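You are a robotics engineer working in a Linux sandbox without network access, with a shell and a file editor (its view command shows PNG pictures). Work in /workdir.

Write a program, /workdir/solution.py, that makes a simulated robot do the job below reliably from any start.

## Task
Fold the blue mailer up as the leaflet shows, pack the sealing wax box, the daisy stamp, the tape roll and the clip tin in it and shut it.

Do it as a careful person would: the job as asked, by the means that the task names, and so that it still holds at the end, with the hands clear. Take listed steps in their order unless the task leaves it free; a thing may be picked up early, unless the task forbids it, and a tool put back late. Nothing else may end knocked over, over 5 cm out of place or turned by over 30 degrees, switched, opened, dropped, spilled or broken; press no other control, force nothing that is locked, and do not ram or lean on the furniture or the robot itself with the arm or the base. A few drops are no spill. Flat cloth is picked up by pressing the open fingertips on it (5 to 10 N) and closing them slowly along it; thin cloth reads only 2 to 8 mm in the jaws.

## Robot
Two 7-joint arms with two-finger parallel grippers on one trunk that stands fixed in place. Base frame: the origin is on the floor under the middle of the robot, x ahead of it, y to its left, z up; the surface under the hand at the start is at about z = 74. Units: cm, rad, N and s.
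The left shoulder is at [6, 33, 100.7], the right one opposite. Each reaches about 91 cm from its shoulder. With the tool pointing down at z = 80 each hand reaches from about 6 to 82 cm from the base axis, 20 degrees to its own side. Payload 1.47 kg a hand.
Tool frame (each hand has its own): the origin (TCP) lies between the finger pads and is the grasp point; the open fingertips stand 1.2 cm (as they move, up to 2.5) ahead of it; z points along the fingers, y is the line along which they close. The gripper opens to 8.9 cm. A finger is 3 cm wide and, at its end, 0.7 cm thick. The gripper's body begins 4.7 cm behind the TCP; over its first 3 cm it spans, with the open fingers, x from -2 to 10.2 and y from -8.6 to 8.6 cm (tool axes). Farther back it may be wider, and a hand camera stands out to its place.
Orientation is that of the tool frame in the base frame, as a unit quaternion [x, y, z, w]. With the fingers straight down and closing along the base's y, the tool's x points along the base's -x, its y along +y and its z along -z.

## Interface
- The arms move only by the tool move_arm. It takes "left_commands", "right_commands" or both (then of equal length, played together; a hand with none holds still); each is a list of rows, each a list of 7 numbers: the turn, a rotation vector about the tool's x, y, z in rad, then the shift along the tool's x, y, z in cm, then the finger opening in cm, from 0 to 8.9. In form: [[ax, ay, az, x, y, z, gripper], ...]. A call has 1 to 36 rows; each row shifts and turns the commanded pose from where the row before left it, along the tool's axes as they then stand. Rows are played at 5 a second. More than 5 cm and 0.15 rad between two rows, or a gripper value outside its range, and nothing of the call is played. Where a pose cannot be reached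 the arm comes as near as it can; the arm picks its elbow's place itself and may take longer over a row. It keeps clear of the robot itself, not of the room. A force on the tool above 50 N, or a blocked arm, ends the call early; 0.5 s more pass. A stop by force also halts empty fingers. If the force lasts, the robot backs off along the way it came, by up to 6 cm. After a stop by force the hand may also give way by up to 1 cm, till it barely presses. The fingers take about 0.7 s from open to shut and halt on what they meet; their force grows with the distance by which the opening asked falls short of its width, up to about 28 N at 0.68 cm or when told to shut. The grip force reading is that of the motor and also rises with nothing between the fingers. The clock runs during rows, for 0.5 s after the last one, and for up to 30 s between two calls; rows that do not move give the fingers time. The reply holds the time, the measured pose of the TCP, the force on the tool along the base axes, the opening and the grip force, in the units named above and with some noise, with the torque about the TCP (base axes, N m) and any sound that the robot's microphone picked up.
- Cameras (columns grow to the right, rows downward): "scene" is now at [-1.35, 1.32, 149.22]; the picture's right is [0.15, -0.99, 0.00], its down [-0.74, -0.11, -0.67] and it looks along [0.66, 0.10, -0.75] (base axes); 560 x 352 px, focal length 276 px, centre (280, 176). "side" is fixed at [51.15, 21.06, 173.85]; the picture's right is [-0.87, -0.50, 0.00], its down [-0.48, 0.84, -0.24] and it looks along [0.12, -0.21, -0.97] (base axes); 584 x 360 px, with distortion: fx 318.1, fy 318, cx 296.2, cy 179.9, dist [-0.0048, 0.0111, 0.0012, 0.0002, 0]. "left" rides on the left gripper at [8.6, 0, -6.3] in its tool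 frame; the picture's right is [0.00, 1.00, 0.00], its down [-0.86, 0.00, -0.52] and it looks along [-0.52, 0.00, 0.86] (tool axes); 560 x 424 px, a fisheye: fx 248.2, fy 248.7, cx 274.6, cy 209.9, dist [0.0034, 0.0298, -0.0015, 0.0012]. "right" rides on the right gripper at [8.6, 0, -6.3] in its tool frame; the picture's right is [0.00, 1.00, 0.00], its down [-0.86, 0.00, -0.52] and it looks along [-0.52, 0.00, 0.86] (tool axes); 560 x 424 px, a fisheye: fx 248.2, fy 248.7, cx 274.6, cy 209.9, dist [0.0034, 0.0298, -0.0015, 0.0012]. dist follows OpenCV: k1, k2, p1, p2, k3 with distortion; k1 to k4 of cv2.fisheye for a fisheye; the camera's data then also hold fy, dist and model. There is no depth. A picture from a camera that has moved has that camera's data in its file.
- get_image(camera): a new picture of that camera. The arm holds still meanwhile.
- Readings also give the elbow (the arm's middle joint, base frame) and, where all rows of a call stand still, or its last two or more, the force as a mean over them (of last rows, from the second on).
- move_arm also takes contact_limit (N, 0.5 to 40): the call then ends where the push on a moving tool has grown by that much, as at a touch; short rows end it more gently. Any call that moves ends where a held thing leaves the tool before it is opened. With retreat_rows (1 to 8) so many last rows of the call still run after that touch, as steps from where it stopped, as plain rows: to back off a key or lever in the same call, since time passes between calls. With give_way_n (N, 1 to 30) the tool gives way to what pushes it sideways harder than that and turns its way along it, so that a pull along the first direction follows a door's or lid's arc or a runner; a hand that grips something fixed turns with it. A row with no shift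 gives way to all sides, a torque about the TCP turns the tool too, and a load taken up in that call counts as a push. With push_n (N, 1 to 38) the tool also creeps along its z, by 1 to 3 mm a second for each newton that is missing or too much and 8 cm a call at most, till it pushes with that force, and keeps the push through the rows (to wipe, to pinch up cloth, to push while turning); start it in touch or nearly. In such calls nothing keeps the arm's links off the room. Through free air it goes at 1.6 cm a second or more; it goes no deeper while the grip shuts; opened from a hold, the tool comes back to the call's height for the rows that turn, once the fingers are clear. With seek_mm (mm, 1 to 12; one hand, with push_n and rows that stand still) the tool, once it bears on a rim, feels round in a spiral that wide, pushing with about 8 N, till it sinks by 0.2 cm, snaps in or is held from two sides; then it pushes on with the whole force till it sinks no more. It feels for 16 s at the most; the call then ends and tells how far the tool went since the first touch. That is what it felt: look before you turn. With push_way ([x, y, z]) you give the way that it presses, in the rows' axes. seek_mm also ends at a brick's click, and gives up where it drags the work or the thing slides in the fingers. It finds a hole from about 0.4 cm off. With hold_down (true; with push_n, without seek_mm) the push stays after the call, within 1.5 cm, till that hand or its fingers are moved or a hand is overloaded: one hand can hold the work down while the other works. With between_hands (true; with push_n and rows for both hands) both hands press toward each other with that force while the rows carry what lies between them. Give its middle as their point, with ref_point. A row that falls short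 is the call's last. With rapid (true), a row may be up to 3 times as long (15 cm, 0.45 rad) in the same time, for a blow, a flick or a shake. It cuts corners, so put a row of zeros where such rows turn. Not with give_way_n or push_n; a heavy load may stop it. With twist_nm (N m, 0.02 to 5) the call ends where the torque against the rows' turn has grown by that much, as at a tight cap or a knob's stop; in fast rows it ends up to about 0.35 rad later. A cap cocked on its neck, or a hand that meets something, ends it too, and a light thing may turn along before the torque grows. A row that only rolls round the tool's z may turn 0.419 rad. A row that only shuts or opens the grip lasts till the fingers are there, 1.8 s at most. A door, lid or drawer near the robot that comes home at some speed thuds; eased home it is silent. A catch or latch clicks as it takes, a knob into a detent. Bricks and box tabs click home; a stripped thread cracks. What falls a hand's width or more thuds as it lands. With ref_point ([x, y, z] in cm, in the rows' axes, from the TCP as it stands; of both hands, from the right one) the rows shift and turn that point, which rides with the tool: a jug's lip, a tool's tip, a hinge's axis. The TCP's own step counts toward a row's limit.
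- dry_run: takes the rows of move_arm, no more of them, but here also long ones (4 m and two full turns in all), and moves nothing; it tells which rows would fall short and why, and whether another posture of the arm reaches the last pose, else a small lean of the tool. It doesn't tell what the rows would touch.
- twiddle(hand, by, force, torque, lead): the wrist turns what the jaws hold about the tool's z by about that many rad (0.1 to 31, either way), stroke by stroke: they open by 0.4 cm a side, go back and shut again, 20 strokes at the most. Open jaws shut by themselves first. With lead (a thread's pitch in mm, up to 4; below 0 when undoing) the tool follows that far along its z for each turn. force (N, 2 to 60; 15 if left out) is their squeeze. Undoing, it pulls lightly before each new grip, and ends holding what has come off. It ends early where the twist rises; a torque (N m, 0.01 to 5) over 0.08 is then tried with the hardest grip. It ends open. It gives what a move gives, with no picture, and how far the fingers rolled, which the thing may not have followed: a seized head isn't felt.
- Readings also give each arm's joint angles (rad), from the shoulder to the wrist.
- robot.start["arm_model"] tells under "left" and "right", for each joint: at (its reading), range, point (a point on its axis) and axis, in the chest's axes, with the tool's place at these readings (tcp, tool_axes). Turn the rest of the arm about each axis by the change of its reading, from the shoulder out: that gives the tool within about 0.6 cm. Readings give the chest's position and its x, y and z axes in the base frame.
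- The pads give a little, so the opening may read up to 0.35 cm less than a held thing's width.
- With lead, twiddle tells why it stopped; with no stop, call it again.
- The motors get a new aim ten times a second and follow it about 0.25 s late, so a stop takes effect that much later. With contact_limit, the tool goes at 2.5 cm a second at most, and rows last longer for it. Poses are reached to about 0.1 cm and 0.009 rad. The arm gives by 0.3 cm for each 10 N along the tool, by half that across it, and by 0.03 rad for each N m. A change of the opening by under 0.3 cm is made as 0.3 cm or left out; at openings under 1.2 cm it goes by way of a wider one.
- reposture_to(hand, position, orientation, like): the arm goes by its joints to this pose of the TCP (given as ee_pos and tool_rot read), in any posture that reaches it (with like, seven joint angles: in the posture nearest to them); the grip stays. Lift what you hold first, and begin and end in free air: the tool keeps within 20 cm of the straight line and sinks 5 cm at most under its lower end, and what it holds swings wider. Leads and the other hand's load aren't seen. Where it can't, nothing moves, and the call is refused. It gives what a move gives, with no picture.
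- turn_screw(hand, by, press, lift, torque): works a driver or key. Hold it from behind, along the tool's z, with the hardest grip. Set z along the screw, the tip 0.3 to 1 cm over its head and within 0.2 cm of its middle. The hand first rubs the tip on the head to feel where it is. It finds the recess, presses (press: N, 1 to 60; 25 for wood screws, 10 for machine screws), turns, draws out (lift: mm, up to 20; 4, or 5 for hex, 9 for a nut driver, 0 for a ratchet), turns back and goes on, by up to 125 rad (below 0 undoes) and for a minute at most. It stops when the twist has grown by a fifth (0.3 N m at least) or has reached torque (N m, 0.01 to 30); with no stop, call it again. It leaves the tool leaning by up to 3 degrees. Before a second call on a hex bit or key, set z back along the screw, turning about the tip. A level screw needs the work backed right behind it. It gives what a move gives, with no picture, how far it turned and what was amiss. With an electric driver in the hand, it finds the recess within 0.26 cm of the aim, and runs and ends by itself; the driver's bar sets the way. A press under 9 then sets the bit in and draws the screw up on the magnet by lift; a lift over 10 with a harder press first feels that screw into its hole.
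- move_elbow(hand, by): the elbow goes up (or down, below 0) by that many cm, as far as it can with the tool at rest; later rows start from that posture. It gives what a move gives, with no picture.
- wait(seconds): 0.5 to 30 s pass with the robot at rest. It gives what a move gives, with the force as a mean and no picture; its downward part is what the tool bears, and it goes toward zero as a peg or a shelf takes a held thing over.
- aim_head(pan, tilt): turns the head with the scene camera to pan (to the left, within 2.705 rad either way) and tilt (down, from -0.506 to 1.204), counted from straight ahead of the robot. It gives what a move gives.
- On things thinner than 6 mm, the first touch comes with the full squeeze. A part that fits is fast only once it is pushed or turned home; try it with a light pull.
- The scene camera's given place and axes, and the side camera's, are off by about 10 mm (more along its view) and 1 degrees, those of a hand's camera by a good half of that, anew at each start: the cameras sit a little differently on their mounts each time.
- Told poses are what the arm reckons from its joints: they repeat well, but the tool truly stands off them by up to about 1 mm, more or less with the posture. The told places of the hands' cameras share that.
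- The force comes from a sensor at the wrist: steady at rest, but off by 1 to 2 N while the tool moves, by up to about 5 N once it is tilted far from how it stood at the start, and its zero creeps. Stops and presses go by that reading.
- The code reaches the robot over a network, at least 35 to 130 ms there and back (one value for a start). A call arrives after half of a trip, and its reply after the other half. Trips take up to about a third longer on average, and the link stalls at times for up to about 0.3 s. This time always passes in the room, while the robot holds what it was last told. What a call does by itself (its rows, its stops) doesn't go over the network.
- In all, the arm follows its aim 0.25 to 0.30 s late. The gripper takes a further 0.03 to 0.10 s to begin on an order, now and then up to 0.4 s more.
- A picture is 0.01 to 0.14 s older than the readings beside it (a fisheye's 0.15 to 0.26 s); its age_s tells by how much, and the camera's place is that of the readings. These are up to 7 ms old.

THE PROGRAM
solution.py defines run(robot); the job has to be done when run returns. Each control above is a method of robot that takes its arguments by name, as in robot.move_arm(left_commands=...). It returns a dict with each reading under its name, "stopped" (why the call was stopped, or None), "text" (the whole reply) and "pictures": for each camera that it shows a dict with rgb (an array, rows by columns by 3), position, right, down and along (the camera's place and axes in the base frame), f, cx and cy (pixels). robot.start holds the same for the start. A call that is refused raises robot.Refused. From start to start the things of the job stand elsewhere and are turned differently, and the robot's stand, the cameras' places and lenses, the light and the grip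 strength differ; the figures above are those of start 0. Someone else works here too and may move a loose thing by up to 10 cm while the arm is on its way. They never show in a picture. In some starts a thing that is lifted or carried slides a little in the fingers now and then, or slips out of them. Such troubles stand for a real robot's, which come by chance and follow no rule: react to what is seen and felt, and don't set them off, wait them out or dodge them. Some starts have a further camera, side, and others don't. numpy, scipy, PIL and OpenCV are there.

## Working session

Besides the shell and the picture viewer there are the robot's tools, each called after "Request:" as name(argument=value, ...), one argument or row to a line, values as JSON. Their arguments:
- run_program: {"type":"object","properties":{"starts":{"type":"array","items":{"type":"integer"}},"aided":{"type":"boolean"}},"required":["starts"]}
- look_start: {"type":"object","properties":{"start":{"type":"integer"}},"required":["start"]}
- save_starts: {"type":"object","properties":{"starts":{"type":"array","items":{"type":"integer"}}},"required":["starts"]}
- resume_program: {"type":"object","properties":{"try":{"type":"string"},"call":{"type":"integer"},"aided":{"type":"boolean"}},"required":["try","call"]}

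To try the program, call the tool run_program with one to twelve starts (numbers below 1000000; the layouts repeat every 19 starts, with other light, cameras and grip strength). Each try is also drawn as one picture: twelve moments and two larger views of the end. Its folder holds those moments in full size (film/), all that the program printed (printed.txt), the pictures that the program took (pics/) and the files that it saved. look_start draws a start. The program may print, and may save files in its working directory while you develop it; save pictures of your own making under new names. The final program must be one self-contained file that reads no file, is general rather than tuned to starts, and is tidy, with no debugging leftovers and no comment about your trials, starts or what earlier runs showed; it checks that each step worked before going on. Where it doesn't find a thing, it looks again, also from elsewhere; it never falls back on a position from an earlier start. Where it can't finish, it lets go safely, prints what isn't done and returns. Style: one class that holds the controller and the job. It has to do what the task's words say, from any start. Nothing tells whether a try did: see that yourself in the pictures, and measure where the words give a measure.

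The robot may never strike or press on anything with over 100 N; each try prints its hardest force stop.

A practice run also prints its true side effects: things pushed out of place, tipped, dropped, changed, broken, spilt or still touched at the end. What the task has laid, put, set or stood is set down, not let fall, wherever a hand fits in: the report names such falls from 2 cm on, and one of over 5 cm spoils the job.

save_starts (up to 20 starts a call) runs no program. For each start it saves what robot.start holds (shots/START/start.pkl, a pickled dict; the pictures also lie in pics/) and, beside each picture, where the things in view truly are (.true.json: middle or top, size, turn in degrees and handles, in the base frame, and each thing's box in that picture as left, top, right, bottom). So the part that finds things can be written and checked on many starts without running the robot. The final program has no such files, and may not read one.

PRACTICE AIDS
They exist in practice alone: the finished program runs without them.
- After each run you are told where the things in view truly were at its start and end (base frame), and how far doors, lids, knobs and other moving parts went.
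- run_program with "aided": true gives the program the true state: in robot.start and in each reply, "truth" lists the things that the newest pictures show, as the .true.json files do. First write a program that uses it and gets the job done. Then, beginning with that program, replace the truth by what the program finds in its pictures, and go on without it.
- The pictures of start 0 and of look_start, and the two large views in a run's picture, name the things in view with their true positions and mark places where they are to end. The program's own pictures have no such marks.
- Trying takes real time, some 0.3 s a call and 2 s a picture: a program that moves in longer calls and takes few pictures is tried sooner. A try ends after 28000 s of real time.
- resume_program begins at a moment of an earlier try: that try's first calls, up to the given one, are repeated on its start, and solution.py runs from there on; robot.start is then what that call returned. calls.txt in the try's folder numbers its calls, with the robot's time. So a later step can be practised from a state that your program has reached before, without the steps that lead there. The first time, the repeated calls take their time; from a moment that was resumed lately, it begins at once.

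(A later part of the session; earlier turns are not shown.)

```bash
cd /workdir && cat c_vision.py
```

```text
    # ---- Seeing

    def project(self, view, points):
        """Pixel positions of points in the base frame, and the pixels per cm there."""
        error = self.camera_error[view['camera']]
        axes = np.transpose([view['right'], view['down'], view['along']]) @ Rotation.from_rotvec(error[3:] / 50).as_matrix()
        local = (points - view['position']) @ axes - error[:3]
        off, depth = np.linalg.norm(local[..., :2], axis=-1) + 1e-9, local[..., 2]
        if view.get('model') == 'fisheye':
            angle, depth = np.minimum(np.arctan2(off, depth), 1.5), np.hypot(off, depth)
            radius = angle * np.polyval([*view['dist'][::-1], 1], angle ** 2)
        else:
            depth = np.maximum(depth, 5)
            radius = off / depth
        return local[..., :2] * (radius / off)[..., None] * (view['f'], view.get('fy', view['f'])) + (view['cx'], view['cy']), view['f'] / depth

    def robot_balls(self, hand):
        """Spheres (middles, radii) that cover an arm and its gripper as they stand."""
        joints = self.chain(hand, np.array([self.reading[hand + '_joint angles']]))[2][0]
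        (tcp, attitude), gap = self.measured_pose(hand, 0), self.reading[hand + '_finger_gap']
        own = [(0, s * (gap / 2 + 0.5), z, 1.9) for s in HAND for z in (1.2, -0.5, -2)]
        own += [(0, s * (gap / 2 + 2.5), -4, 2.4) for s in HAND] + [(0, 0, -z, 5.3) for z in range(13, 30, 4)]
        own = np.r_[own, GRIPPER[2:6]]
        arm = np.concatenate([np.linspace(joints[i], joints[j], 8) for i, j in ((1, 3), (3, 4), (4, 6))])
        return np.r_[tcp + own[:, :3] @ tool_axes(attitude).T, arm], np.r_[own[:, 3], [7.5] * len(arm)]

    def view(self, camera):
        """A new picture, with where it is blue and where the robot does not hide the table."""
        view = dict(self.call('get_image', camera=camera)['pictures'][camera], camera=camera)
        rgb = cv2.GaussianBlur(view['rgb'].astype(np.float32), (0, 0), 0.7)
        view['blueness'] = rgb[..., 2] - rgb[..., 0]
        view['blue'] = view['blueness'] > 0.1 * (rgb[..., 2] + rgb[..., 0]) + 2
        hidden = np.zeros(rgb.shape[:2], np.uint8)
        for hand in (LEFT, RIGHT):
            middles, radii = self.robot_balls(hand)
            ahead = (middles - view['position']) @ view['along'] > radii
            for (column, row), scale, radius in zip(*self.project(view, middles[ahead]), radii[ahead]):
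                cv2.circle(hidden, (int(column), int(row)), int(1.1 * scale * radius), 1, -1)
        rows, columns = np.indices(hidden.shape)
        view['open'] = (hidden == 0) & (np.hypot(columns - view['cx'], rows - view['cy']) < 1.08 * view['f'])
        return view

    def rims(self):
        """The points round each panel in the base frame, and the panels' normals there."""
        frames = fold(self.angles)
        points = np.concatenate([rim @ frames[name][:3, :2].T + frames[name][:3, 3] for name, rim in RIMS.items()])
        normals = np.repeat([frames[name][:3, 2] for name in RIMS], RIM_SIZES, axis=0)
        return points @ self.frame.T + self.origin, normals @ self.frame.T

    @staticmethod
    def silhouette(view, pixels):
        mask = np.zeros(view['blue'].shape, np.uint8)
        for rim in np.split(np.rint(16 * pixels).astype(np.int32), np.cumsum(RIM_SIZES)[:-1]):
            cv2.fillPoly(mask, [rim], 1, cv2.LINE_8, 4)
        return mask

    def mismatch(self, views, points):
        """The area of the supposed mailer that is not blue, less the area that is, in cm² a picture."""
        total = 0
        for view in views:
            pixels, scale = self.project(view, points)
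            shown = (self.silhouette(view, pixels) > 0) & view['open']
            total += (np.count_nonzero(shown) - 2 * np.count_nonzero(shown & view['blue'])) / np.mean(scale) ** 2
        return total / len(views)

    def edges(self, view, reach):
        """Pairs points of the supposed outline with the blue's edge, up to `reach` cm across it."""
        def sample(image, places):
            places = places.astype(np.float32)
            return cv2.remap(image.astype(np.float32), places[..., 0], places[..., 1], cv2.INTER_LINEAR)

        points, normals = self.rims()
        pixels, scale = self.project(view, points)
        along = pixels[RIM_NEXT] - pixels
        across = along[:, ::-1] * (1, -1) / (np.linalg.norm(along, axis=1, keepdims=True) + 1e-9)
        middles = pixels + along / 2
        inside = sample(self.silhouette(view, pixels), middles[:, None] + across[:, None] * [[-2], [2]])
        across *= np.sign(inside[:, :1] - inside[:, 1:])
        face = np.sign(np.sum((self.project(view, points + normals)[0] - pixels) * across, axis=1))
        width = max(3, reach * np.mean(scale))
        steps = np.arange(-width - 2, width + 2.1, 0.5)
        lines = middles[:, None] + across[:, None] * steps[:, None]
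        outer = (inside.min(1) < 0.05) & (inside.max(1) > 0.5) & (sample(view['open'], lines).min(1) > 0.5)
        blueness, blue = sample(view['blueness'], lines), sample(view['blue'], lines)
        drop = blueness[:, 3:-5] - blueness[:, 5:-3]
        drop = np.maximum(drop, 0) * (blue[:, :-8] > 0.5) * (blue[:, 8:] < 0.5)
        steps = steps[4:-4]
        best = np.argmax(drop * np.exp(-(steps / width) ** 2), axis=1)
        peak = np.maximum(drop - 0.5 * drop[np.arange(len(best)), best][:, None], 0) * (abs(steps - steps[best][:, None]) < 1.6)
        found = np.flatnonzero(outer & (peak.sum(1) > 2))
        offset = peak[found] @ steps / peak[found].sum(1)
        return found, face[found], across[found], np.sum(middles * across, axis=1)[found] + offset, np.count_nonzero(outer)

    def fit(self, views, creases=(), cameras=(), reaches=(1.5, 1.0, 0.6, 0.4)):
        """Fits the mailer's place, the given creases and the given cameras' mounts to the blue's edges.

        Returns the share of the visible outline that lies on such an edge."""
        def apply(values):
            self.set_frame(values[:2], 5 * values[2])
            self.angles.update(zip(creases, 10 * values[3:]))
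            self.camera_error.update(zip(cameras, values[3 + len(creases):].reshape(-1, 6)))

        def misses(values):
            apply(values)
            (points, normals), parts = self.rims(), []
            for view, (found, face, across, wanted, _) in zip(views, pairs):
                places = (points[found] + points[RIM_NEXT[found]]) / 2 + 0.09 * face[:, None] * normals[found]
                parts.append(np.sum(self.project(view, places)[0] * across, axis=1) - wanted)
            return np.concatenate(parts)

        values = np.r_[self.origin[:2], self.heading / 5, [self.angles.get(name, 0) / 10 for name in creases],
                       np.ravel([self.camera_error[camera] for camera in cameras])]
        prior = np.r_[values[:3 + len(creases)], np.zeros(6 * len(cameras))]
        pull = np.diag(np.r_[[0.05] * 3, [1.0] * len(creases), [2.0] * 6 * len(cameras)])
        for reach in np.repeat(reaches, 2):
            pairs = [self.edges(view, reach) for view in views]
            miss = misses(values)
            slope = np.transpose([(misses(values + 0.01 * step) - miss) / 0.01 for step in np.eye(len(values))])
            change = np.zeros(len(values))
            for _ in range(6):
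                weighted = slope.T / (1 + ((miss + slope @ change) / (2 * reach)) ** 2)
                change = -np.linalg.solve(weighted @ slope + pull, weighted @ miss + pull @ (values - prior))
            values = values + change
            apply(values)
        return np.count_nonzero(abs(misses(values)) < 1.5) / max(1, sum(pair[-1] for pair in pairs))

    def look(self, *cameras):
        """Pictures from these cameras, or from the head and the hands that are at rest."""
        self.call('wait', seconds=0.5)
        return [self.view(camera) for camera in cameras or ('scene', *sorted(self.resting))]

    def search(self, views, middle, turns):
        """Tries places round `middle` and headings on a grid that narrows, and keeps the best."""
        def cost(place):
            self.set_frame(place[:2], place[2])
            return self.mismatch(views, local @ self.frame.T + self.origin)

        local = (self.rims()[0] - self.origin) @ self.frame
        shifts = np.arange(-12, 13, 3)
        best = min(((middle[0] + x, middle[1] + y, a) for x in shifts for y in shifts for a in turns), key=cost)
        for size in (1.5, 1.5, 0.7, 0.7):
            best = min((best + size * (np.array(step) - 1) * (1, 1, 3) for step in np.ndindex(3, 3, 3)), key=cost)
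        cost(best)

    def scan(self, views, crease):
        """Tries a crease through its whole range and keeps the angle that suits the pictures best."""
        def cost(angle):
            self.angles[crease] = angle
            return self.mismatch(views, self.rims()[0]) + 0.04 * abs(angle - believed)

        believed = self.angles[crease]
        cost(min([believed, *range(-30, 101, 10)], key=cost))

    def locate(self, *worked):
        """Looks where the mailer lies and how its loose creases stand; those just `worked` may stand anyhow."""
        angles, origin, heading = self.angles, self.origin, self.heading
        loose = [crease for crease in angles if crease not in self.locked]
        for attempt in range(3):
            self.angles = dict(angles)
            self.set_frame(origin, heading)
            if attempt == 2:
                for hand in sorted(self.resting):
                    self.move(hand, [self.here(hand, (-4, 0, 5))])
                    self.resting.add(hand)
            views = self.look()
            if attempt:
                self.search(views, origin, heading + np.arange(-30, 31, 10))
            for crease in worked:
                self.scan(views, crease)
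            if self.fit(views, loose) > (0.7, 0.6, 0.5)[attempt]:
                return
        raise Unfinished('the mailer is not to be seen as it should be')

    def find_blank(self):
        """Looks round for the flat blank with the head camera."""
        grid = np.stack(np.meshgrid(np.arange(30, 100), np.arange(-60, 70), [self.table]), -1)[:, :, 0]
        for pan in (0.2, 0.6, -0.4):
            self.call('aim_head', pan=pan, tilt=0.88)
            views = self.look()
            pixels = self.project(views[0], grid)[0].astype(np.float32)
            blue = cv2.GaussianBlur(cv2.remap(views[0]['blue'].astype(np.float32), pixels, None, cv2.INTER_LINEAR), (0, 0), 8)
            self.search(views, grid.reshape(-1, 3)[blue.argmax()], range(-180, 180, 15))
            if self.fit(views) > 0.5:
                return
        raise Unfinished('the blue mailer was not found')

    def calibrate(self):
        """Fits the cameras' mounts to views of the flat blank with the hands turned different ways."""
        for _ in range(3):
            views = []
            for left, right in ((-25, 170), (150, -110)):
                for hand, heading in ((LEFT, left), (RIGHT, right)):
                    self.ready(hand, [(self.rest_pose(hand)[0][0], lean(0, 0, heading), 0)])
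                views += self.look(LEFT, RIGHT)
            self.rest(LEFT, RIGHT)
            views += self.look()
            self.search(views[-3:], self.origin, self.heading + np.arange(-30, 31, 10))
            if self.fit(views, cameras=list(self.camera_error), reaches=(4, 3, 2, 1, 0.6, 0.4)) > 0.85:
                return
            self.camera_error = {camera: np.zeros(6) for camera in self.camera_error}
        raise Unfinished('the cameras do not agree on where the mailer lies')

    def gift_marks(self, view, name, middle, half):
        """A map of the level plane round `middle`: its places, their brightness, and where the gift's colour shows."""
        def around(image):
            band = (abs(GRAIN * np.hypot(*(np.indices((25, 25)) - 12)) - 1.3) < 0.15).astype(np.float32)
            return cv2.filter2D(image.astype(np.float32), -1, band / band.sum())

        x, y = (np.arange(-size, size, GRAIN) for size in half)
        places = middle + np.stack(np.meshgrid(x, y, [0.0]), -1)[:, :, 0]
        pixels = self.project(view, places)[0].astype(np.float32)
        rgb = cv2.remap(cv2.GaussianBlur(view['rgb'].astype(np.float32), (0, 0), 0.7), pixels, None, cv2.INTER_LINEAR) + 4
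        light, red, blue = np.log(rgb.sum(2)), np.log(rgb[..., 0] / rgb[..., 1]), np.log(rgb[..., 2] / rgb[..., 1])
        purple = red + 0.8 * blue
        if name == STAMP:
            wood = around((abs(purple + 0.07) < 0.17) & (blue < -0.2) & (red > 0.05) & (light > around(light) - 0.2))
            marks = (cv2.dilate(wood, np.ones((13, 13))) > 0.8) & (light < around(light) - 0.15) & (purple > around(purple) + 0.04)
        else:
            vivid = (rgb[..., 0] - rgb[..., 1] > 22) | (red > 0.6)
            marks = {WAX: vivid & (purple > 0.22) & (blue < -0.1), TAPE: vivid & (purple > 0.15) & (blue > -0.1),
                     TIN: (purple < -0.18) & (red < 0.08) & (blue < -0.05)}[name]
        return places, light, marks & (light > 3.9)

    def fit_gift(self, view, name, peak):
        """Fits a gift near `peak`: the wax box and the tape roll by their colour, the stamp's top and the tin's label
        by their brightness. Returns how well it fits, the middle of its top and the heading of its length."""
        def cells(points):
            return (points - places[0, 0, :2]) / GRAIN

        def outline(pose):
            return pose[:2] + shape @ np.array([[cos(pose[2]), sin(pose[2])], [-sin(pose[2]), cos(pose[2])]])

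        def overlap(pose):
            top, eye = outline(pose), view['position']
            foot = top + (eye[:2] - top) * height / (eye[2] - peak[2] + height)
            shown = np.zeros(blob.shape, np.uint8)
            cv2.fillConvexPoly(shown, cv2.convexHull(np.rint(16 * cells(np.r_[top, foot])).astype(np.int32)), 1, cv2.LINE_8, 4)
            return np.count_nonzero(shown & blob) / np.count_nonzero(shown | blob)

        def contrast(pose):
            rim = outline(pose)
            along = np.roll(rim, -1, axis=0) - rim
            out = 0.2 * along[:, ::-1] * (1, -1) / np.linalg.norm(along, axis=1, keepdims=True)
            lines = cells(np.stack([rim + along / 2 - out, rim + along / 2 + out])).astype(np.float32)
            inner, outer = cv2.remap(light, lines, None, cv2.INTER_LINEAR)
            return np.mean(np.tanh((6 if name == STAMP else 3) * (inner - outer)))

        length, width, height = GIFTS[name][:3]
        places, light, marks = self.gift_marks(view, name, peak, (11, 11))
        near = marks & (np.linalg.norm(places - peak, axis=2) < (1.5 if name == STAMP else 3))
        if not near.any():
            return 0, peak, 0
        joined = cv2.connectedComponents(cv2.dilate(marks.astype(np.uint8), np.ones((3, 3))))[1]
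        marks = near if name == STAMP else marks & np.isin(joined, joined[near])
        blob = cv2.fillConvexPoly(np.zeros(marks.shape, np.uint8), cv2.convexHull(cv2.findNonZero(marks.astype(np.uint8))), 1)
        centre = places[blob > 0].mean(0)[:2]
        if length == width:
            shape = (width / 2 - 0.33 * (name == TIN)) * np.array([(cos(a), sin(a)) for a in range(0, 360, 15)])
            poses = [np.r_[centre + 0.3 * (np.array(step) - 10), 0] for step in np.ndindex(21, 21)]
        else:
            shape = ring(rectangle(-length / 2, length / 2, -width / 2, width / 2))
            poses = [np.r_[centre, a] for a in range(0, 180, 6)]
        score = contrast if name in (STAMP, TIN) else overlap
        best = max(poses, key=score)
        for size in (0.8, 0.8, 0.4, 0.4, 0.2, 0.1) if name == WAX else (0.1, 0.1):
            best = max((best + size * (np.array(step) - 1) * (1, 1, 15) for step in np.ndindex(3, 3, 3)), key=score)
        return score(best), np.r_[best[:2], peak[2]], best[2]

    def spot_gift(self, view, name, middle, half):
        """The middle of a gift's top and the heading of its length, sought on the level plane round `middle`; or None."""
        places, _, marks = self.gift_marks(view, name, middle, half)
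        density = cv2.GaussianBlur(marks.astype(np.float32), (0, 0), (0.8 if name == STAMP else 1.6) / GRAIN)
        fits = []
        while density.max() > 0.07 and len(fits) < 4:
            peak = places.reshape(-1, 3)[density.argmax()]
            fits.append(self.fit_gift(view, name, peak))
            density[np.linalg.norm(places - peak, axis=2) < 4] = 0
        score, *found = max(fits, key=lambda fit: fit[0], default=[0])
        return found if score > 0.5 else None

    def seek_gifts(self, *names):
        """Looks over the table beside the mailer with the right hand until it has seen these gifts."""
        found, nearest = {}, self.origin[1] - (23 if self.angles else 0)
        for x, y in ((60, 0), (56, 10), (64, -12), (60, -26)):
            y = min(self.tray + y, nearest)
            self.ready(RIGHT, [(np.array([x, y, self.table + 26]), lean(0, 0, 180), self.gap[RIGHT])])
            view, = self.look(RIGHT)
            for name in set(names) - set(found):
                seen = self.spot_gift(view, name, np.array([66, y, self.table + 0.4 + GIFTS[name][2]]), (22, 26))
                found.update({name: seen} if seen else {})
            if len(found) == len(names):
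                return [found[name] for name in names]
        raise Unfinished('the ' + ' and the '.join(sorted(set(names) - set(found))) + ' could not be found')
```

```bash
cd /workdir && cat d_steps.py
```

```text
    # ---- Folding

    def feel_table(self):
        """Finds the table's height by touching the blank, and its front edge by running a finger against it."""
        above = self.at((0, 0, 7), lean(0, 0, 0))
        self.move(LEFT, [above])
        if not self.move(LEFT, [self.here(LEFT, (0, 0, -12))], step=0.34, contact_limit=4)['stopped']:
            raise Unfinished('the table was not felt')
        self.table = self.reading['left_ee_pos'][2] - fingertip(0) - 0.18
        self.set_frame(self.origin, self.heading)
        self.move(LEFT, [above])
        self.rest(LEFT)
        start = np.array([self.origin[0] - 20, self.origin[1] - 28, self.table - 1.5 + fingertip(0)])
        path = [(start + shift, lean(0, 0, 90), 0) for shift in ((0, 0, 15), (0, 0, 0), (17, 0, 0))]
        self.ready(RIGHT, path + path[:1])
        self.move(RIGHT, path[1:2], step=2.5)
        if not self.move(RIGHT, path[2:], step=0.5, contact_limit=4)['stopped']:
            raise Unfinished("the table's edge was not felt")
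        self.edge = self.reading['right_ee_pos'][0] + 1.1
        self.move(RIGHT, [self.here(RIGHT, (-2, 0, 0)), self.here(RIGHT, (-2, 0, 18))])

    def drag(self, fingers, x, y, heading):
        """Plans the paths on which pressed fingers take the mailer to a new place; they slip, so they go further."""
        start = np.array([*self.origin[:2], self.heading])
        way = ((x, y, heading) - start) * 1.22
        count, stages = int(max(np.linalg.norm(way[:2]) / 0.8, abs(way[2]) / 3)) + 3, []
        for t in np.arange(count + 1) / count:
            self.set_frame((start + way * t)[:2], start[2] + way[2] * t)
            stages.append(fingers())
        return {hand: [stage[hand] for stage in stages] for hand in (LEFT, RIGHT)}

    def slide(self, x, y, heading):
        """Drags the blank over the table with a fingertip on each of its side wings."""
        def fingers(z=-0.3):
            leans = {1: lean(-60, 12, -90), -1: lean(70, 35, 90)}
            return {HAND[s]: self.touch((0, 14 * s, z), self.frame.T @ a - (0, 0, self.heading)) for s, a in leans.items()}

        paths = self.drag(fingers, x, y, heading)
        above = {hand: [raised(path[0], 14), raised(path[0], 1.1)] for hand, path in paths.items()}
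        onward = {hand: path + [raised(path[-1], 1.8), raised(path[-1], 12)] for hand, path in paths.items()}
        for hand in paths:
            self.ready(hand, above[hand] + onward[hand])
        self.move_both(above)
        self.move_both({hand: path[:1] for hand, path in paths.items()}, step=0.4)
        self.move_both(onward)
        self.rest(LEFT, RIGHT)

    def frontal(self, tilt):
        """An attitude `tilt` toward the lid that keeps the right wrist away from the left shoulder."""
        azimuth = np.interp(self.origin[1], (20, 31), (22, 38))
        return lean(azimuth, np.degrees(np.arctan2(sin(tilt), cos(tilt) * cos(azimuth))))

    def crease_back(self):
        """Pins the back wall down and tips the floor up against it, which leaves the back crease half set."""
        def pin(u, z):
            return self.touch((u, 3, z), lean(180, 20, 0))

        def hook(u, z, v=-6):
            return self.touch((u, v, z), self.frontal(32), AHEAD)

        def lift(a):
            return self.touch((5.6 - 15 * cos(a), -6, 15 * sin(a)), self.frontal(np.interp(a, (0, 90), (32, 52))), (1, 0, 0.3))

        unpin = [pin(9.7, 2), pin(9.7, 10), pin(4.2, 18)]
        arc = [lift(a) for a in (*np.linspace(-5, 95, 15), *[95] * 8, *np.linspace(95, 20, 8))] + [hook(-16, 3), hook(-16, 14, -13.5)]
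        self.ready(LEFT, [pin(9.2, 9), *unpin])
        self.ready(RIGHT, [hook(-15, 8), hook(-14, -1.8), *arc])
        self.move_both({LEFT: [pin(9.2, 0.8)], RIGHT: [hook(-14, -1.8)]})
        self.move_both({LEFT: [pin(9.2, -0.5)] * 2, RIGHT: [hook(-9.8, -1.8)] * 2}, step=1.5)
        self.move(RIGHT, arc)
        self.move(LEFT, unpin)
        self.rest(LEFT, RIGHT)

    def behind(self, angle, radius=None, v=None):
        """The right fingertips against the outside of the back wall or lid, which stand at `angle`."""
        if radius is None:
            knots = (28, 45, 62, 77, 88, 98, 115, 135, 165)
            radius = np.interp(angle, knots, (12, 11.5, 10.5, 8.7, 7, 5.5, 5.1, 5, 5))
            v = np.interp(angle, knots, (-10.4, -10.4, -10.2, -9.2, -7.6, -6.6, -5.8, -5.5, -5.8))
        azimuth = np.interp(angle, (45, 85), (85, 105)) - self.heading
        attitude = lean(azimuth, np.interp(angle, (28, 45, 90, 135, 160), (66, 70, 70, 50, 28)), azimuth - 90)
        return self.touch((5.6 + radius * cos(angle), v, radius * sin(angle)), attitude, (-sin(angle), 0, cos(angle)))

    def fold_back(self, raised=38):
        """Presses the raised floor down, which lifts the lid, then pushes the back wall over from behind."""
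        def pin(a, off):
            place = (5.6 - 7.1 * cos(a) + off * sin(a), -5, 7.1 * sin(a) + off * cos(a))
            return self.touch(place, lean(0, 52 - a, -90), (-sin(a), 0, -cos(a)))

        down = [pin(a, 0.3) for a in np.linspace(raised, 3, 9)] + [pin(0, 0), shifted(pin(0, -0.4), (-0.3, 0, 0))]
        beside, away = self.behind(28, 12, -19), self.behind(50, 8, -20)
        over = [self.behind(a) for a in np.linspace(28, 169, 29)]
        back = [self.behind(a, 5, v) for a, v in zip(np.linspace(155, 70, 8), np.linspace(-5.6, -7, 8))] + [away]
        self.ready(LEFT, [pin(raised, 12), pin(raised, 2), *down, pin(0, 12)])
        self.ready(RIGHT, [shifted(beside, (-8, -6, 16)), beside, *over, *back, shifted(away, (-8, -6, 14))])
        self.move_both({LEFT: [pin(raised, 2)], RIGHT: [shifted(beside, (0, 0, 6))]})
        self.move(LEFT, down)
        self.move(RIGHT, [beside, over[0]], step=2.5)
        self.move(RIGHT, over[1:])
        self.call('wait', seconds=5)
        self.move(RIGHT, back)
        self.move_both({LEFT: [pin(0, 1.5), pin(0, 12)], RIGHT: [shifted(away, (0, 0, 2)), shifted(away, (-8, -6, 14))]})
        self.angles.update({'back': 89, 'lid': -10, 'left back ear': -27, 'right back ear': -27})
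        self.rest(LEFT, RIGHT)

    def pin(self, u, z):
        return self.touch((u, 4.5, z), lean(-90, 20, 90) + (4 * max(u, 0), 0, 0))

    def pin_floor(self, u):
        """The left hand, which is just above the floor, presses it on to the table."""
        self.move(LEFT, [self.pin(u, 0.8), self.pin(u, 0.1)] + [self.pin(u - 0.5, -0.8)] * 2, step=0.7)

    def drag_to_edge(self):
        """Drags the box by the pinning finger and one on the right side wall, so that this overhangs the table more."""
        def fingers():
            return {LEFT: self.pin(0, -0.4), RIGHT: self.touch((2, -13.5, -0.6), lean(30, 25, 20))}

        origin, heading = self.origin, self.heading
        paths = self.drag(fingers, self.edge + 2.6, origin[1], min(heading, -5))
        self.set_frame(origin, heading)
        above, leave = ([raised(paths[RIGHT][i], z) for z in heights] for i, heights in ((0, (14, 1.4)), (-1, (2, 14))))
        self.ready(RIGHT, above + paths[RIGHT] + leave)
        self.move(RIGHT, above)
        self.move_both(paths, step=0.4)
        self.move_both({LEFT: [raised(paths[LEFT][-1], 1.4)], RIGHT: leave})
        self.rest(RIGHT)
        self.locate()
        self.pin_floor(0)
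        self.locate()

    def before(self, angle):
        """The right fingertips against the outside of the front wall, which stands at `angle`."""
        attitude = self.frontal(np.interp(angle, (120, 160), (33, 19)))
        return self.touch((-5.6 - 4.4 * cos(angle), -4.5, 4.4 * sin(angle)), attitude, AHEAD)

    def fold_front(self):
        """Hooks the front wall where it overhangs the table and folds it over."""
        def free(u, v, z):
            return self.touch((u, v, z), self.frontal(33), AHEAD)

        under = [free(-15, -7.5, 8), free(-14, -6, -1.8), free(-9.9, -6, -1.8)]
        over = [self.before(a) for a in (*np.linspace(-20, 125, 16), *np.linspace(130, 168, 10))]
        back = [self.before(a) for a in np.linspace(150, 70, 7)] + [free(-11, -5.5, 5), free(-11, -9.5, 12)]
        self.ready(RIGHT, under + over + back)
        self.move(RIGHT, under + over)
        self.call('wait', seconds=5)
        self.move(RIGHT, back)
        self.angles.update({'front': 87, 'left front ear': -35, 'right front ear': -35})
        self.rest(RIGHT)

    def fold_ear(self, s, wall):
        """Folds the ear of the front or back wall on side s (1 left, -1 right) into the box."""
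        hand, name, t = HAND[s], f'{HAND[s]} {wall} ear', 1 if wall == 'back' else -1

        def push(angle, off=0, up=0, out=0):
            place, way = on_panel({wall: 86.5 + 2.5 * s, name: angle}, name, np.interp(angle, (90, 150), (7.8, 6.9)) * t, (12.24 + out) * s)
            attitude = lean(s * np.interp(angle, (0, 50), (-110, -85)), 49, 10 * s) if t > 0 else lean(-62 * s, 26, 0)
            return self.touch(place - off * way + (0, 0, up), attitude, way)

        near = [push(-38, 2, 10, 5), push(-38, 2, 4, 2)] if t > 0 else [push(-38, 2, 12)]
        over = [push(-38, 1.5)] + [push(a) for a in np.linspace(-35, 158, 17)]
        back = [push(a) for a in np.linspace(150, 70, 6)] + [push(65, 1, 3, 3), push(65, 1, 16, 3)]
        self.ready(hand, near + over + back)
        self.move(hand, near + over)
        self.call('wait', seconds=3)
        self.move(hand, back)
        self.angles[name] = 88
        self.rest(hand)

    def square_walls(self):
        """Nudges the back wall (by way of the lid) and the front wall upright, which lowers their ears."""
        def lid(u, z):
            return self.touch((u, -4.5, z), lean(75, 50, 0), (-1, 0, 0))

        free = self.touch((-11, -9.5, 12), self.frontal(33), AHEAD)
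        for near, push in (([lid(16, 27), lid(16, 17.5)], [lid(11, 18.5), lid(5.4, 18.5)]),
                           ([free, self.before(58), self.before(75)], [self.before(85), self.before(92)])):
            self.ready(RIGHT, near + push + near[::-1])
            self.move(RIGHT, near)
            self.move(RIGHT, push, step=np.linalg.norm(push[1][0] - push[0][0]) / 5)
            self.move(RIGHT, near[::-1])
            self.rest(RIGHT)
        self.angles['lid'] = 0

    def overhang(self, s):
        """How far the side wall s sticks out over the table's edge where it is hooked."""
        return self.edge - (self.origin + self.frame @ (-5.55, 13 * s, 0))[0]

    def jaw(self, s, u, out, z, gap, roll=0, tilt=25, finger=1):
        """The tip of the outer (1) or inner (-1) finger `out` cm outside the crease of the side wall s."""
        attitude = attitude_of(turn('y', -tilt) @ turn('x', -s * roll) @ FLIP)
        return self.at((u, s * (9.08 + out), z), attitude, gap, (0, -finger * s * gap / 2, 0))

    def palm(self, s, z, gap):
        """The fingers astride the side wall s, leaning so far that the palm reaches its top."""
        return self.jaw(s, 2.6, gap / 2 - 0.24, z, gap, tilt=45)

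    def rolling(self, s):
        """The path on which the inner finger curls the inner wall over while the outer one backs the wall."""
        return [self.jaw(s, -1.4, -1.6, 9, 4.5, 40, finger=-1), self.jaw(s, -0.2, 0.45, 5.3, 4.5, 40),
                self.jaw(s, -0.2, 0.45, 5, 4.5, 18), self.jaw(s, -0.2, 0.4, 4.2, 4), self.jaw(s, -0.2, 0.35, 3, 2.9),
                self.jaw(s, -0.2, 0.35, 2.2, 2.7)]

    def ready_for_side(self, s, start):
        self.ready(HAND[s], start + self.rolling(s) + [self.palm(s, 1.4, 0.6), *self.leave_side(s)])

    def raise_right_side(self):
        """Hooks the right side wall where it overhangs the table and stands it up."""
        def hook(a, u=-4.4, radius=4.0):
            attitude = attitude_of(turn('y', -35) @ turn('x', np.interp(a, (10, 70), (0, 40))) @ FLIP)
            return self.at((u, -9.08 - radius * cos(a) - 0.5 * sin(max(a, 0)), radius * sin(a)), attitude, 0, (1.5, 0, 0))

        under = [self.at((-7.5, -17, 9), lean(0, 35), 0, (1.5, 0, 0)), hook(10, -7.5, 6), hook(-28, -7, 4.6)]
        up = [hook(a, np.interp(a, (55, 80), (-4.4, -3))) for a in np.linspace(-20, 80, 13)]
        behind = [self.jaw(-1, -2.8, 1.1, 6.5, 0, 40, 32), self.jaw(-1, -1.8, 0.5, 9.3, 0, 40)]
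        self.ready_for_side(-1, under + up + behind)
        self.move(RIGHT, under)
        if self.move(RIGHT, [hook(-28, -4.4, 4.6)], step=0.7, contact_limit=6)['stopped']:
            raise Unfinished('the finger did not get under the side wall')
        self.move(RIGHT, up)
        self.move(RIGHT, behind, step=1.0)

    def raise_left_side(self):
        """The right hand tips the box by its wall; the left finger gets under the far wing and stands it up."""
        def finger(out, z):
            return self.jaw(1, -1.4, out, z, 0, 40)

        def tipped(angle):
            place, attitude, gap = hold
            edge, roll = self.origin + self.frame @ (0, -9.2, 0), self.frame @ turn('x', angle) @ self.frame.T
            return edge + roll @ (place - edge), attitude_of(roll @ tool_axes(attitude)), gap

        hold = self.here(RIGHT)
        up = [finger(r * cos(a), r * sin(a)) for a, r in zip(np.linspace(24, 91, 12), np.linspace(10.3, 9.3, 12))]
        self.ready_for_side(1, [finger(13.5, 9), finger(13.5, 1.4), finger(9.9, 1.4)] + up)
        self.move_both({LEFT: [finger(13.5, 1.4)], RIGHT: [tipped(10)]}, step=2, swing=0.04)
        self.move(LEFT, [finger(9.9, 1.4)], step=1.0)
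        self.move_both({LEFT: [finger(9.7, 3.2), up[0]], RIGHT: [tipped(9), tipped(0)]}, step=1.0, swing=0.04)
        self.move(LEFT, up)

    def roll_over(self, s):
        """Rolls the inner wall over the ears and presses its tabs into their slots until they click."""
        hand, clicks = HAND[s], self.clicks
        self.move(hand, self.rolling(s), step=0.8)
        self.move(hand, [self.jaw(s, -0.2, 0.3, z, gap) for z, gap in ((2.45, 2.2), (2.7, 1.75), (3, 1.3), (3, 1.3))])
        for depth in (1.4, 1.1, 0.9):
            self.move(hand, [self.palm(s, 2.9, 1.3)] * 2 + [self.palm(s, 2.9, 0.6)] * 4, step=1.0)
            self.move(hand, [self.palm(s, depth, 0.6)] * 3, step=0.3)
            self.move(hand, [self.palm(s, depth, 1.3)] * 4 + [self.palm(s, 2.9, 1.3)])
            if self.clicks > clicks:
                held = [f'{hand} {name}' for name in ('wall', 'wall top', 'inner wall', 'front ear', 'back ear')] + ['front', 'back']
                self.angles.update(dict.fromkeys(held, 90))
                self.locked.update(held)
                return
        raise Unfinished(f'the {hand} wall did not click home')

    def grip_side(self, s):
        """Shuts the fingers, which stand astride the finished side wall s."""
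        self.move(HAND[s], [self.jaw(s, -0.2, 0.5, 2.6, 1.5)] * 2 + [self.jaw(s, -0.2, -0.24, 2.6, 0)] * 4, step=1.5)

    def leave_side(self, s):
        return [self.jaw(s, -0.2, 1, 2.8, 2.5)] * 3 + [self.jaw(s, -0.2, 1, 9, 2.5), self.jaw(s, -0.5, 2, 15, 2.5)]

    def carry(self, s, x, y, heading):
        """Slides the box by its gripped side wall."""
        place, attitude, gap = self.here(HAND[s])
        swing, arm = turn('z', heading - self.heading), place - self.origin
        attitude = swing @ attitude + (0, 0, heading - self.heading)
        self.set_frame((x, y), heading)
        self.move(HAND[s], [(self.origin + swing @ arm, attitude, gap)], step=1.0, swing=0.05)

    def release_side(self, s):
        self.move(HAND[s], self.leave_side(s))
        self.rest(HAND[s])

    def on_lid(self, s, lid, gap, off=0):
        """The fingers of the hand on side s astride the lid's top, `off` cm short of their hold."""
        frame = fold({'back': 89, 'lid': lid})['lid']
        attitude = attitude_of(turn('y', 1 - lid) @ tool_axes(lean(-90 * s, 35, 90 * s)), 90 * s)
        return self.at((frame @ (21.25 + off, (3.8 + 0.3 * off) * s, 0, 1))[:3], attitude, gap)

    def hold_lid(self, s, then=()):
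        lid = self.angles['lid']
        self.ready(HAND[s], [self.on_lid(s, lid, 0, 11), self.on_lid(s, lid, 0), *then, self.on_lid(s, lid, 0, 10)])
        self.move(HAND[s], [self.on_lid(s, lid, 6, 10)] * 3 + [self.on_lid(s, lid, 6)] + [self.on_lid(s, lid, 0)] * 5)

    def release_lid(self, s):
        self.move(HAND[s], [self.on_lid(s, self.angles['lid'], 4, off) for off in (0, 0, 0, 10)])

    def fold_lid_wing(self, s):
        """Folds the lid's wing on side s while the other hand holds the lid by its top."""
        hand, name = HAND[s], HAND[s] + ' lid wing'

        def push(angle, off=0, up=0, out=0):
            place, way = on_panel({'back': 89, 'lid': self.angles['lid'], name: angle}, name, 17.6, (11.74 + out) * s)
            attitude = lean(s * np.interp(angle, (0, 50, 150), (-105, -88, -70)), 42, 10 * s)
            return self.touch(place - off * way + (0, 0, up), attitude, way)

        near = [push(0, 2.5, 10, 3), push(0, 1.5)]
        over = [push(a) for a in np.linspace(0, 162, 15)]
        back = [push(a) for a in np.linspace(150, 70, 6)] + [push(65, 2, 3, 3), push(65, 2, 12, 3)]
        self.hold_lid(-s)
        self.ready(hand, near + over + back)
        self.move(hand, near + over)
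        self.call('wait', seconds=5)
        self.move(hand, back)
        self.release_lid(-s)
        self.angles[name] = 88
        self.rest(LEFT, RIGHT)

    def lower_lid(self):
        """Takes the lid by its top, slides the box away from the table's edge and creases the lid half down."""
        swing = [self.on_lid(1, a, 0) for a in (*np.linspace(self.angles['lid'], 75, 12), *np.linspace(70, 42, 4))]
        shift = self.frame @ (np.clip(self.edge + 9.5 - self.origin[0], 0, 7), 0, 0)
        swing = [shifted(waypoint, shift) for waypoint in swing]
        self.hold_lid(1, swing)
        self.move(LEFT, swing[:12], step=1.5)
        self.call('wait', seconds=4)
        self.move(LEFT, swing[12:], step=1.5)
        self.set_frame(self.origin + shift, self.heading)
        self.angles['lid'] = 42
        self.release_lid(1)
        self.rest(LEFT)
```

```bash
cd /workdir && cat e_pack.py f_shut.py g_job.py z_main.py
```

```text
    # ---- Packing

    def transfer(self, name, top, heading, tilt):
        """The stretches of the way on which a gift is taken, carried round the lid and put into the mailer."""
        _, width, height, (u, v) = GIFTS[name]
        attitude, inside = lean(heading + 180, tilt, heading), lean(0, np.clip(tilt, 0, 16), 180)
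        grasp = top - (0, 0, GRASP) - tool_axes(attitude)[:, 2] * fingertip(width)
        lies = self.frame.T @ (grasp - self.origin)
        lane = min(lies[1], -29 if lies[0] > -2 else -22)

        def take(up, gap, aside=0):
            return grasp + self.frame @ (0, aside, up), attitude, gap

        def put(u, v, up, gap):
            return *self.at((u, v, height + 0.18 - GRASP + up), inside, width)[:2], gap

        return {'reach': [take(12, width + 2.4), take(5, width + 2.4), take(0, width + 2.4)],
                'lift': [take(3.5, 0), take(3.5, 0, lane - lies[1]), put(-2, lane, 4, 0)],
                'bring': [put(-2, -15.5, 7.6, 0), put(u, v, 7.6, 0)],
                'lower': [put(u, v, 7.6, 0), put(u, v, 2.2, 0), put(u, v, -0.6, 0), put(u, v, 7.6, width + 0.5)],
                'leave': [put(0, 0, 15, 6), put(-4, -22, 16, 6)]}

    def plan_transfer(self, name, top, along):
        """Picks the grasp that keeps the gripper clear of the lid and the arm at ease; returns its way and postures."""
        is_round = GIFTS[name][0] == GIFTS[name][1]
        plans = []
        for tilt in (12, 24) if is_round else (12, 3, 24, -10):
            for heading in np.arange(90, 226, 45) if is_round else along % 180 + np.array([-180, 0, 180]):
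                way = self.transfer(name, top, heading, tilt)
                near = self.subdivide([way['reach'] + way['lift']], 2, 0.2)[0]
                clear = self.clearance(np.array([w[0] for w in near]), np.array([tool_axes(w[1]) for w in near]), near[0][2]).min()
                if clear > 0.5:
                    postures, cost = self.postures(RIGHT, sum(way.values(), []))
                    plans.append((cost + max(0, 2.5 - clear) + abs(tilt - 12) / 24 + abs(heading - 180) / 360, way, postures))
            if plans and min(plan[0] for plan in plans) < 2.5:
                break
        cost, *plan = min(plans, key=lambda plan: plan[0], default=[np.inf])
        if cost > 8:
            raise Unfinished(f'there is no way to take the {name}')
        return plan

    def holds(self, name):
        return abs(self.reading['right_finger_gap'] + 0.1 - GIFTS[name][1]) < 0.45

    def take(self, name):
        """Finds a gift and takes hold of it. Returns the way on, or None if it was not where it had been seen."""
        length, width = GIFTS[name][:2]
        (top, along), = self.seek_gifts(name)
        way, postures = self.plan_transfer(name, top, along)
        high, low, grasp = way['reach']
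        self.reposture(RIGHT, high, postures)
        self.move(RIGHT, [high, high, high, low], step=2.5)
        seen = self.spot_gift(*self.look(RIGHT), name, top, (4, 4))
        if seen and np.linalg.norm(seen[0] - top) < 0.7 and (length == width or abs(sin(seen[1] - along)) < 0.2):
            if not self.move(RIGHT, [grasp], step=0.5, contact_limit=4)['stopped']:
                self.move(RIGHT, [self.here(RIGHT, gap=0)] * 4)
                if self.holds(name):
                    return way
        self.move(RIGHT, [self.here(RIGHT, gap=high[2])] * 3 + [high], step=2.5)

    def set_down(self, name, way):
        """Looks how the gift sits in the fingers, lowers it on to its place until it touches, and lets go."""
        place, attitude = self.pose[RIGHT]
        middle = place + tool_axes(attitude)[:, 2] * fingertip(GIFTS[name][1]) + (0, 0, GRASP)
        seen = self.spot_gift(*self.look(RIGHT), name, middle, (4, 2))
        slid, u = (seen[0] - middle) @ self.frame[:, 0] if seen else 0, GIFTS[name][3][0]
        shift = self.frame[:, 0] * (np.clip(u - slid, -2.6, 2.9) - u)
        above, near, floor, out = (shifted(waypoint, shift) for waypoint in way['lower'])
        self.move(RIGHT, [above, near], step=1.5)
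        self.move(RIGHT, [floor], step=0.25, contact_limit=3)
        self.move(RIGHT, [self.here(RIGHT, gap=out[2])] * 3 + [out], step=2.5)

    def is_packed(self, name):
        """Whether the right hand's camera, which is over the mailer, sees the gift inside."""
        seen = self.spot_gift(*self.look(RIGHT), name, self.origin + (0, 0, 0.18 + GIFTS[name][2]), (8, 10))
        return bool(seen) and all(abs(self.frame.T @ (seen[0] - self.origin))[:2] < (5.6, 9))

    def pack(self, name):
        """Takes a gift from where it lies and sets it down in the mailer."""
        for _ in range(5):
            way = self.take(name)
            if way is None:
                continue
            self.move(RIGHT, way['lift'] + way['bring'], step=2.5)
            held = self.holds(name)
            if held:
                self.set_down(name, way)
            self.move(RIGHT, way['leave'][:1], step=2.5)
            packed = self.is_packed(name) or held
            self.move(RIGHT, way['leave'][1:], step=2.5)
            self.locate()
            if packed:
                return
        raise Unfinished(f'the {name} could not be put into the mailer')

    # ---- Shutting

    def on_tuck(self, lid, tuck, tilt, edge=False, off=0):
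        """The right fingertips against the tuck flap's outside or end-on against its edge, at these angles of lid and flap."""
        place, _ = on_panel({'back': 90, 'lid': lid, 'tuck': tuck}, 'tuck', 27.4 if edge else 25.7, 0)
        attitude = lean(10, tilt, 190) + (0, 6, 0)
        spot = 0 if edge else -1.5 if lid + tuck - 90 > tilt - 8 else 1.5
        return self.at(place - off * tool_axes(attitude)[:, 2], attitude, 0, (spot, 0, 0))

    def ridge(self, u, up=0):
        """The left fingertips across the edge between the lid and the back wall, `u` cm behind it."""
        return self.at((5.69 + u, 0.7 * up, 5.78 + up), lean(-102, 35, 58), 0, (0, -0.45, 0))

    def back_up(self):
        """The left hand backs the box, so that it neither slides nor tips when it is pushed from the front."""
        self.ready(LEFT, [self.ridge(2, 14), self.ridge(2), self.ridge(0), self.ridge(2, 14)])
        self.move(LEFT, [self.ridge(2, 1), self.ridge(1.2)])
        self.move(LEFT, [self.ridge(-0.3)], step=0.4)

    def let_be(self):
        self.move(LEFT, [self.ridge(2, 1), self.ridge(2, 14)], step=2)
        self.rest(LEFT, RIGHT)

    def bend_tuck(self):
        """Brings the lid down and bends the tuck flap over the front wall, which starts its crease."""
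        start = self.angles['lid'] - 6
        down = [self.on_tuck(start, 0, 18, off=7)] + [self.on_tuck(lid, 0, 18) for lid in np.linspace(start, 87, 7)]
        bend = [self.on_tuck(88, 15, 20), self.on_tuck(88, 31, 45), self.on_tuck(87, 50, 55)]
        back = [self.on_tuck(88, 20, 45, off=1), self.on_tuck(70, 20, 55, True, 2), self.on_tuck(50, 20, 45, True, 6)]
        self.ready(RIGHT, down + bend + back)
        self.move(RIGHT, down, step=1.5)
        self.angles['lid'] = 88
        self.back_up()
        self.move(RIGHT, bend, step=0.6)
        self.move(RIGHT, back, step=1.2)
        self.angles.update(lid=56, tuck=22)
        self.let_be()

    def tuck_in(self):
        """Curls the tuck flap under by its edge, guides it in behind the front wall and presses the lid home."""
        def top(z):
            return self.touch((-3.6, 0, z), lean(35, 15, 190))

        lid, tuck = self.angles['lid'], self.angles['tuck']
        near = [self.on_tuck(lid, tuck, 55, True, off) for off in (6, 1)]
        curl = [self.on_tuck(np.interp(a, (tuck, 75), (lid, 48)), a, 55, True) for a in np.linspace(tuck, 103, 6)]
        swing = [self.on_tuck(*angles) for angles in ((48, 113, 45), (54, 113, 30), (60, 112, 15), (68, 111, 8))]
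        press = [self.on_tuck(68, 88, 8), self.on_tuck(68, 80, 8, off=8), top(14), top(10)]
        self.back_up()
        self.ready(RIGHT, near + curl + swing + press + [top(5), top(20)])
        self.move(RIGHT, near, step=2)
        self.move(RIGHT, curl, step=0.6)
        self.move(RIGHT, swing, step=0.6)
        self.move(RIGHT, press, step=1.2)
        self.move(RIGHT, [top(5)], step=0.3, contact_limit=7)
        self.move(RIGHT, [top(8), top(20)], step=1.5)
        self.angles.update(lid=90, tuck=88)
        self.let_be()

    # ---- The job

    def prepare(self):
        """Finds the blank, the table and the gifts, and settles on which line (y) the mailer is to be folded."""
        self.move_both({hand: [self.here(hand, gap=0)] for hand in (LEFT, RIGHT)})
        self.find_blank()
        self.rest(LEFT, RIGHT)
        self.fit(self.look(LEFT, RIGHT), reaches=(4, 3, 2, 1))
        self.feel_table()
        self.calibrate()
        self.tray = self.origin[1] - 37
        self.tray = np.mean([top[1] for top, _ in self.seek_gifts(*GIFTS)])
        self.lane = max(12, self.tray + 37.5)
        self.left_bound = max(self.lane + 45, 55)
        self.rest(RIGHT)
        self.locate()

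    def bring_to_edge(self):
        """Slides the blank until its front wall and the corner of its right wall overhang the table."""
        for slack in (1, 1, 1, 1.5, 2):
            if all(abs(np.array([self.edge + 3.3, self.lane, -7]) - (*self.origin[:2], self.heading)) < slack * np.array([0.5, 1, 3])):
                return
            self.slide(self.edge + 3.3, self.lane, -8)
            self.locate()
        raise Unfinished("the blank could not be slid to the table's edge")

    def fold_until(self, crease, least, step, *arguments):
        """Repeats a step until its crease is seen to stand at `least` degrees or more."""
        for _ in range(3):
            step(*arguments)
            self.locate(crease)
            if self.angles[crease] >= least:
                return
        raise Unfinished(f'the {crease} crease stays at {self.angles[crease]:.0f} degrees')

    def make_back(self):
        def once():
            if self.angles.get('back', 0) < 24:
                self.bring_to_edge()
                self.crease_back()
            self.fold_back()

        self.fold_until('back', 75, once)

    def make_front(self):
        """Stands the front wall up; the left hand then stays on the floor until the right side is locked."""
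        above = [self.pin(-2.4, 16), self.pin(1.8, 7), self.pin(3, 0.8)]
        self.ready(LEFT, above + above[::-1])
        self.move(LEFT, above)
        self.pin_floor(3)
        self.fold_until('front', 76, self.fold_front)
        self.move(LEFT, [self.here(LEFT, (0, 0, 1.5))], step=0.5)
        self.pin_floor(0)
        self.locate()

    def fold_ears(self, s):
        for wall in ('back', 'front'):
            self.fold_until(f'{HAND[s]} {wall} ear', 55, self.fold_ear, s, wall)

    def ensure_overhang(self, least):
        for _ in range(4):
            if self.overhang(-1) > least:
                return
            self.drag_to_edge()
        raise Unfinished("the right wall could not be brought over the table's edge")

    def make_right_ears(self):
        self.fold_ears(-1)
        self.ensure_overhang(2.4)

    def make_square(self):
        for _ in range(2):
            self.square_walls()
            self.locate()
            if min(self.angles['front'], self.angles['back']) > 82:
                break
        self.ensure_overhang(2.0)

    def make_right_side(self):
        """Locks the right side; the right hand then keeps hold of it until the left side is locked."""
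        self.raise_right_side()
        self.roll_over(-1)
        self.grip_side(-1)
        self.move(LEFT, [self.here(LEFT, shift) for shift in ((0, 0, 2.5), (-1, 0, 9), (-4, 0, 19))])
        self.rest(LEFT)
        self.locate()

    def make_left_ears(self):
        self.carry(-1, max(52, self.edge + 0.7), self.lane - 11, 0)
        self.locate()
        self.fold_ears(1)

    def make_left_side(self):
        self.carry(-1, max(56, self.edge + 5.5), self.lane - 11, 0)
        self.locate()
        self.raise_left_side()
        self.roll_over(1)
        self.release_side(1)
        self.locate()
        self.carry(-1, max(54.3, self.edge + 4), np.clip(15, self.lane - 10, self.lane - 5), 0)
        self.release_side(-1)
        self.locate()

    def pack_gifts(self):
        for name in GIFTS:
            self.pack(name)
        self.rest(RIGHT)
        self.locate()

    def fold_lid_wings(self):
        for s in HAND:
            self.fold_until(HAND[s] + ' lid wing', 65, self.fold_lid_wing, s)

    def make_lid(self):
        self.fold_until('lid', 25, self.lower_lid)

    def make_tuck(self):
        self.fold_until('tuck', 8, self.bend_tuck)

    def shut(self):
        self.fold_until('lid', 84, self.tuck_in)

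    def steps(self):
        return [('finding the things', self.prepare), ('the back wall', self.make_back), ('the front wall', self.make_front),
                ('the right ears', self.make_right_ears), ('squaring the walls', self.make_square),
                ('the right side', self.make_right_side), ('the left ears', self.make_left_ears),
                ('the left side', self.make_left_side), ('packing', self.pack_gifts), ("the lid's wings", self.fold_lid_wings),
                ('creasing the lid', self.make_lid), ('the tuck flap', self.make_tuck), ('shutting the lid', self.shut)]

    def let_go(self):
        """Sets down what a hand holds, opens the fingers a little and draws the hands back."""
        for hand in sorted({LEFT, RIGHT} - self.resting):
            with suppress(Unfinished, self.robot.Refused):
                gap = self.reading[hand + '_finger_gap']
                if self.gap[hand] == 0 and gap > 2:
                    self.move(hand, [self.here(hand, (0, 0, -15))], step=0.4, contact_limit=3)
                self.move(hand, [self.here(hand, gap=min(8.9, gap + 1.5))] * 3)
                back = -7 * tool_axes(self.pose[hand][1])[:, 2]
                self.move(hand, [self.here(hand, back), self.here(hand, back + (0, 0, 12))], step=0.6, contact_limit=8)

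    def run(self):
        steps = self.steps()
        for number, (_, step) in enumerate(steps):
            try:
                step()
            except (Unfinished, self.robot.Refused) as problem:
                self.let_go()
                print(f'Stopped: {problem}. Not done: {", ".join(name for name, _ in steps[number:])}.')
                return
        print('The mailer is folded, packed and shut.')


def run(robot):
    MailerJob(robot).run()
```

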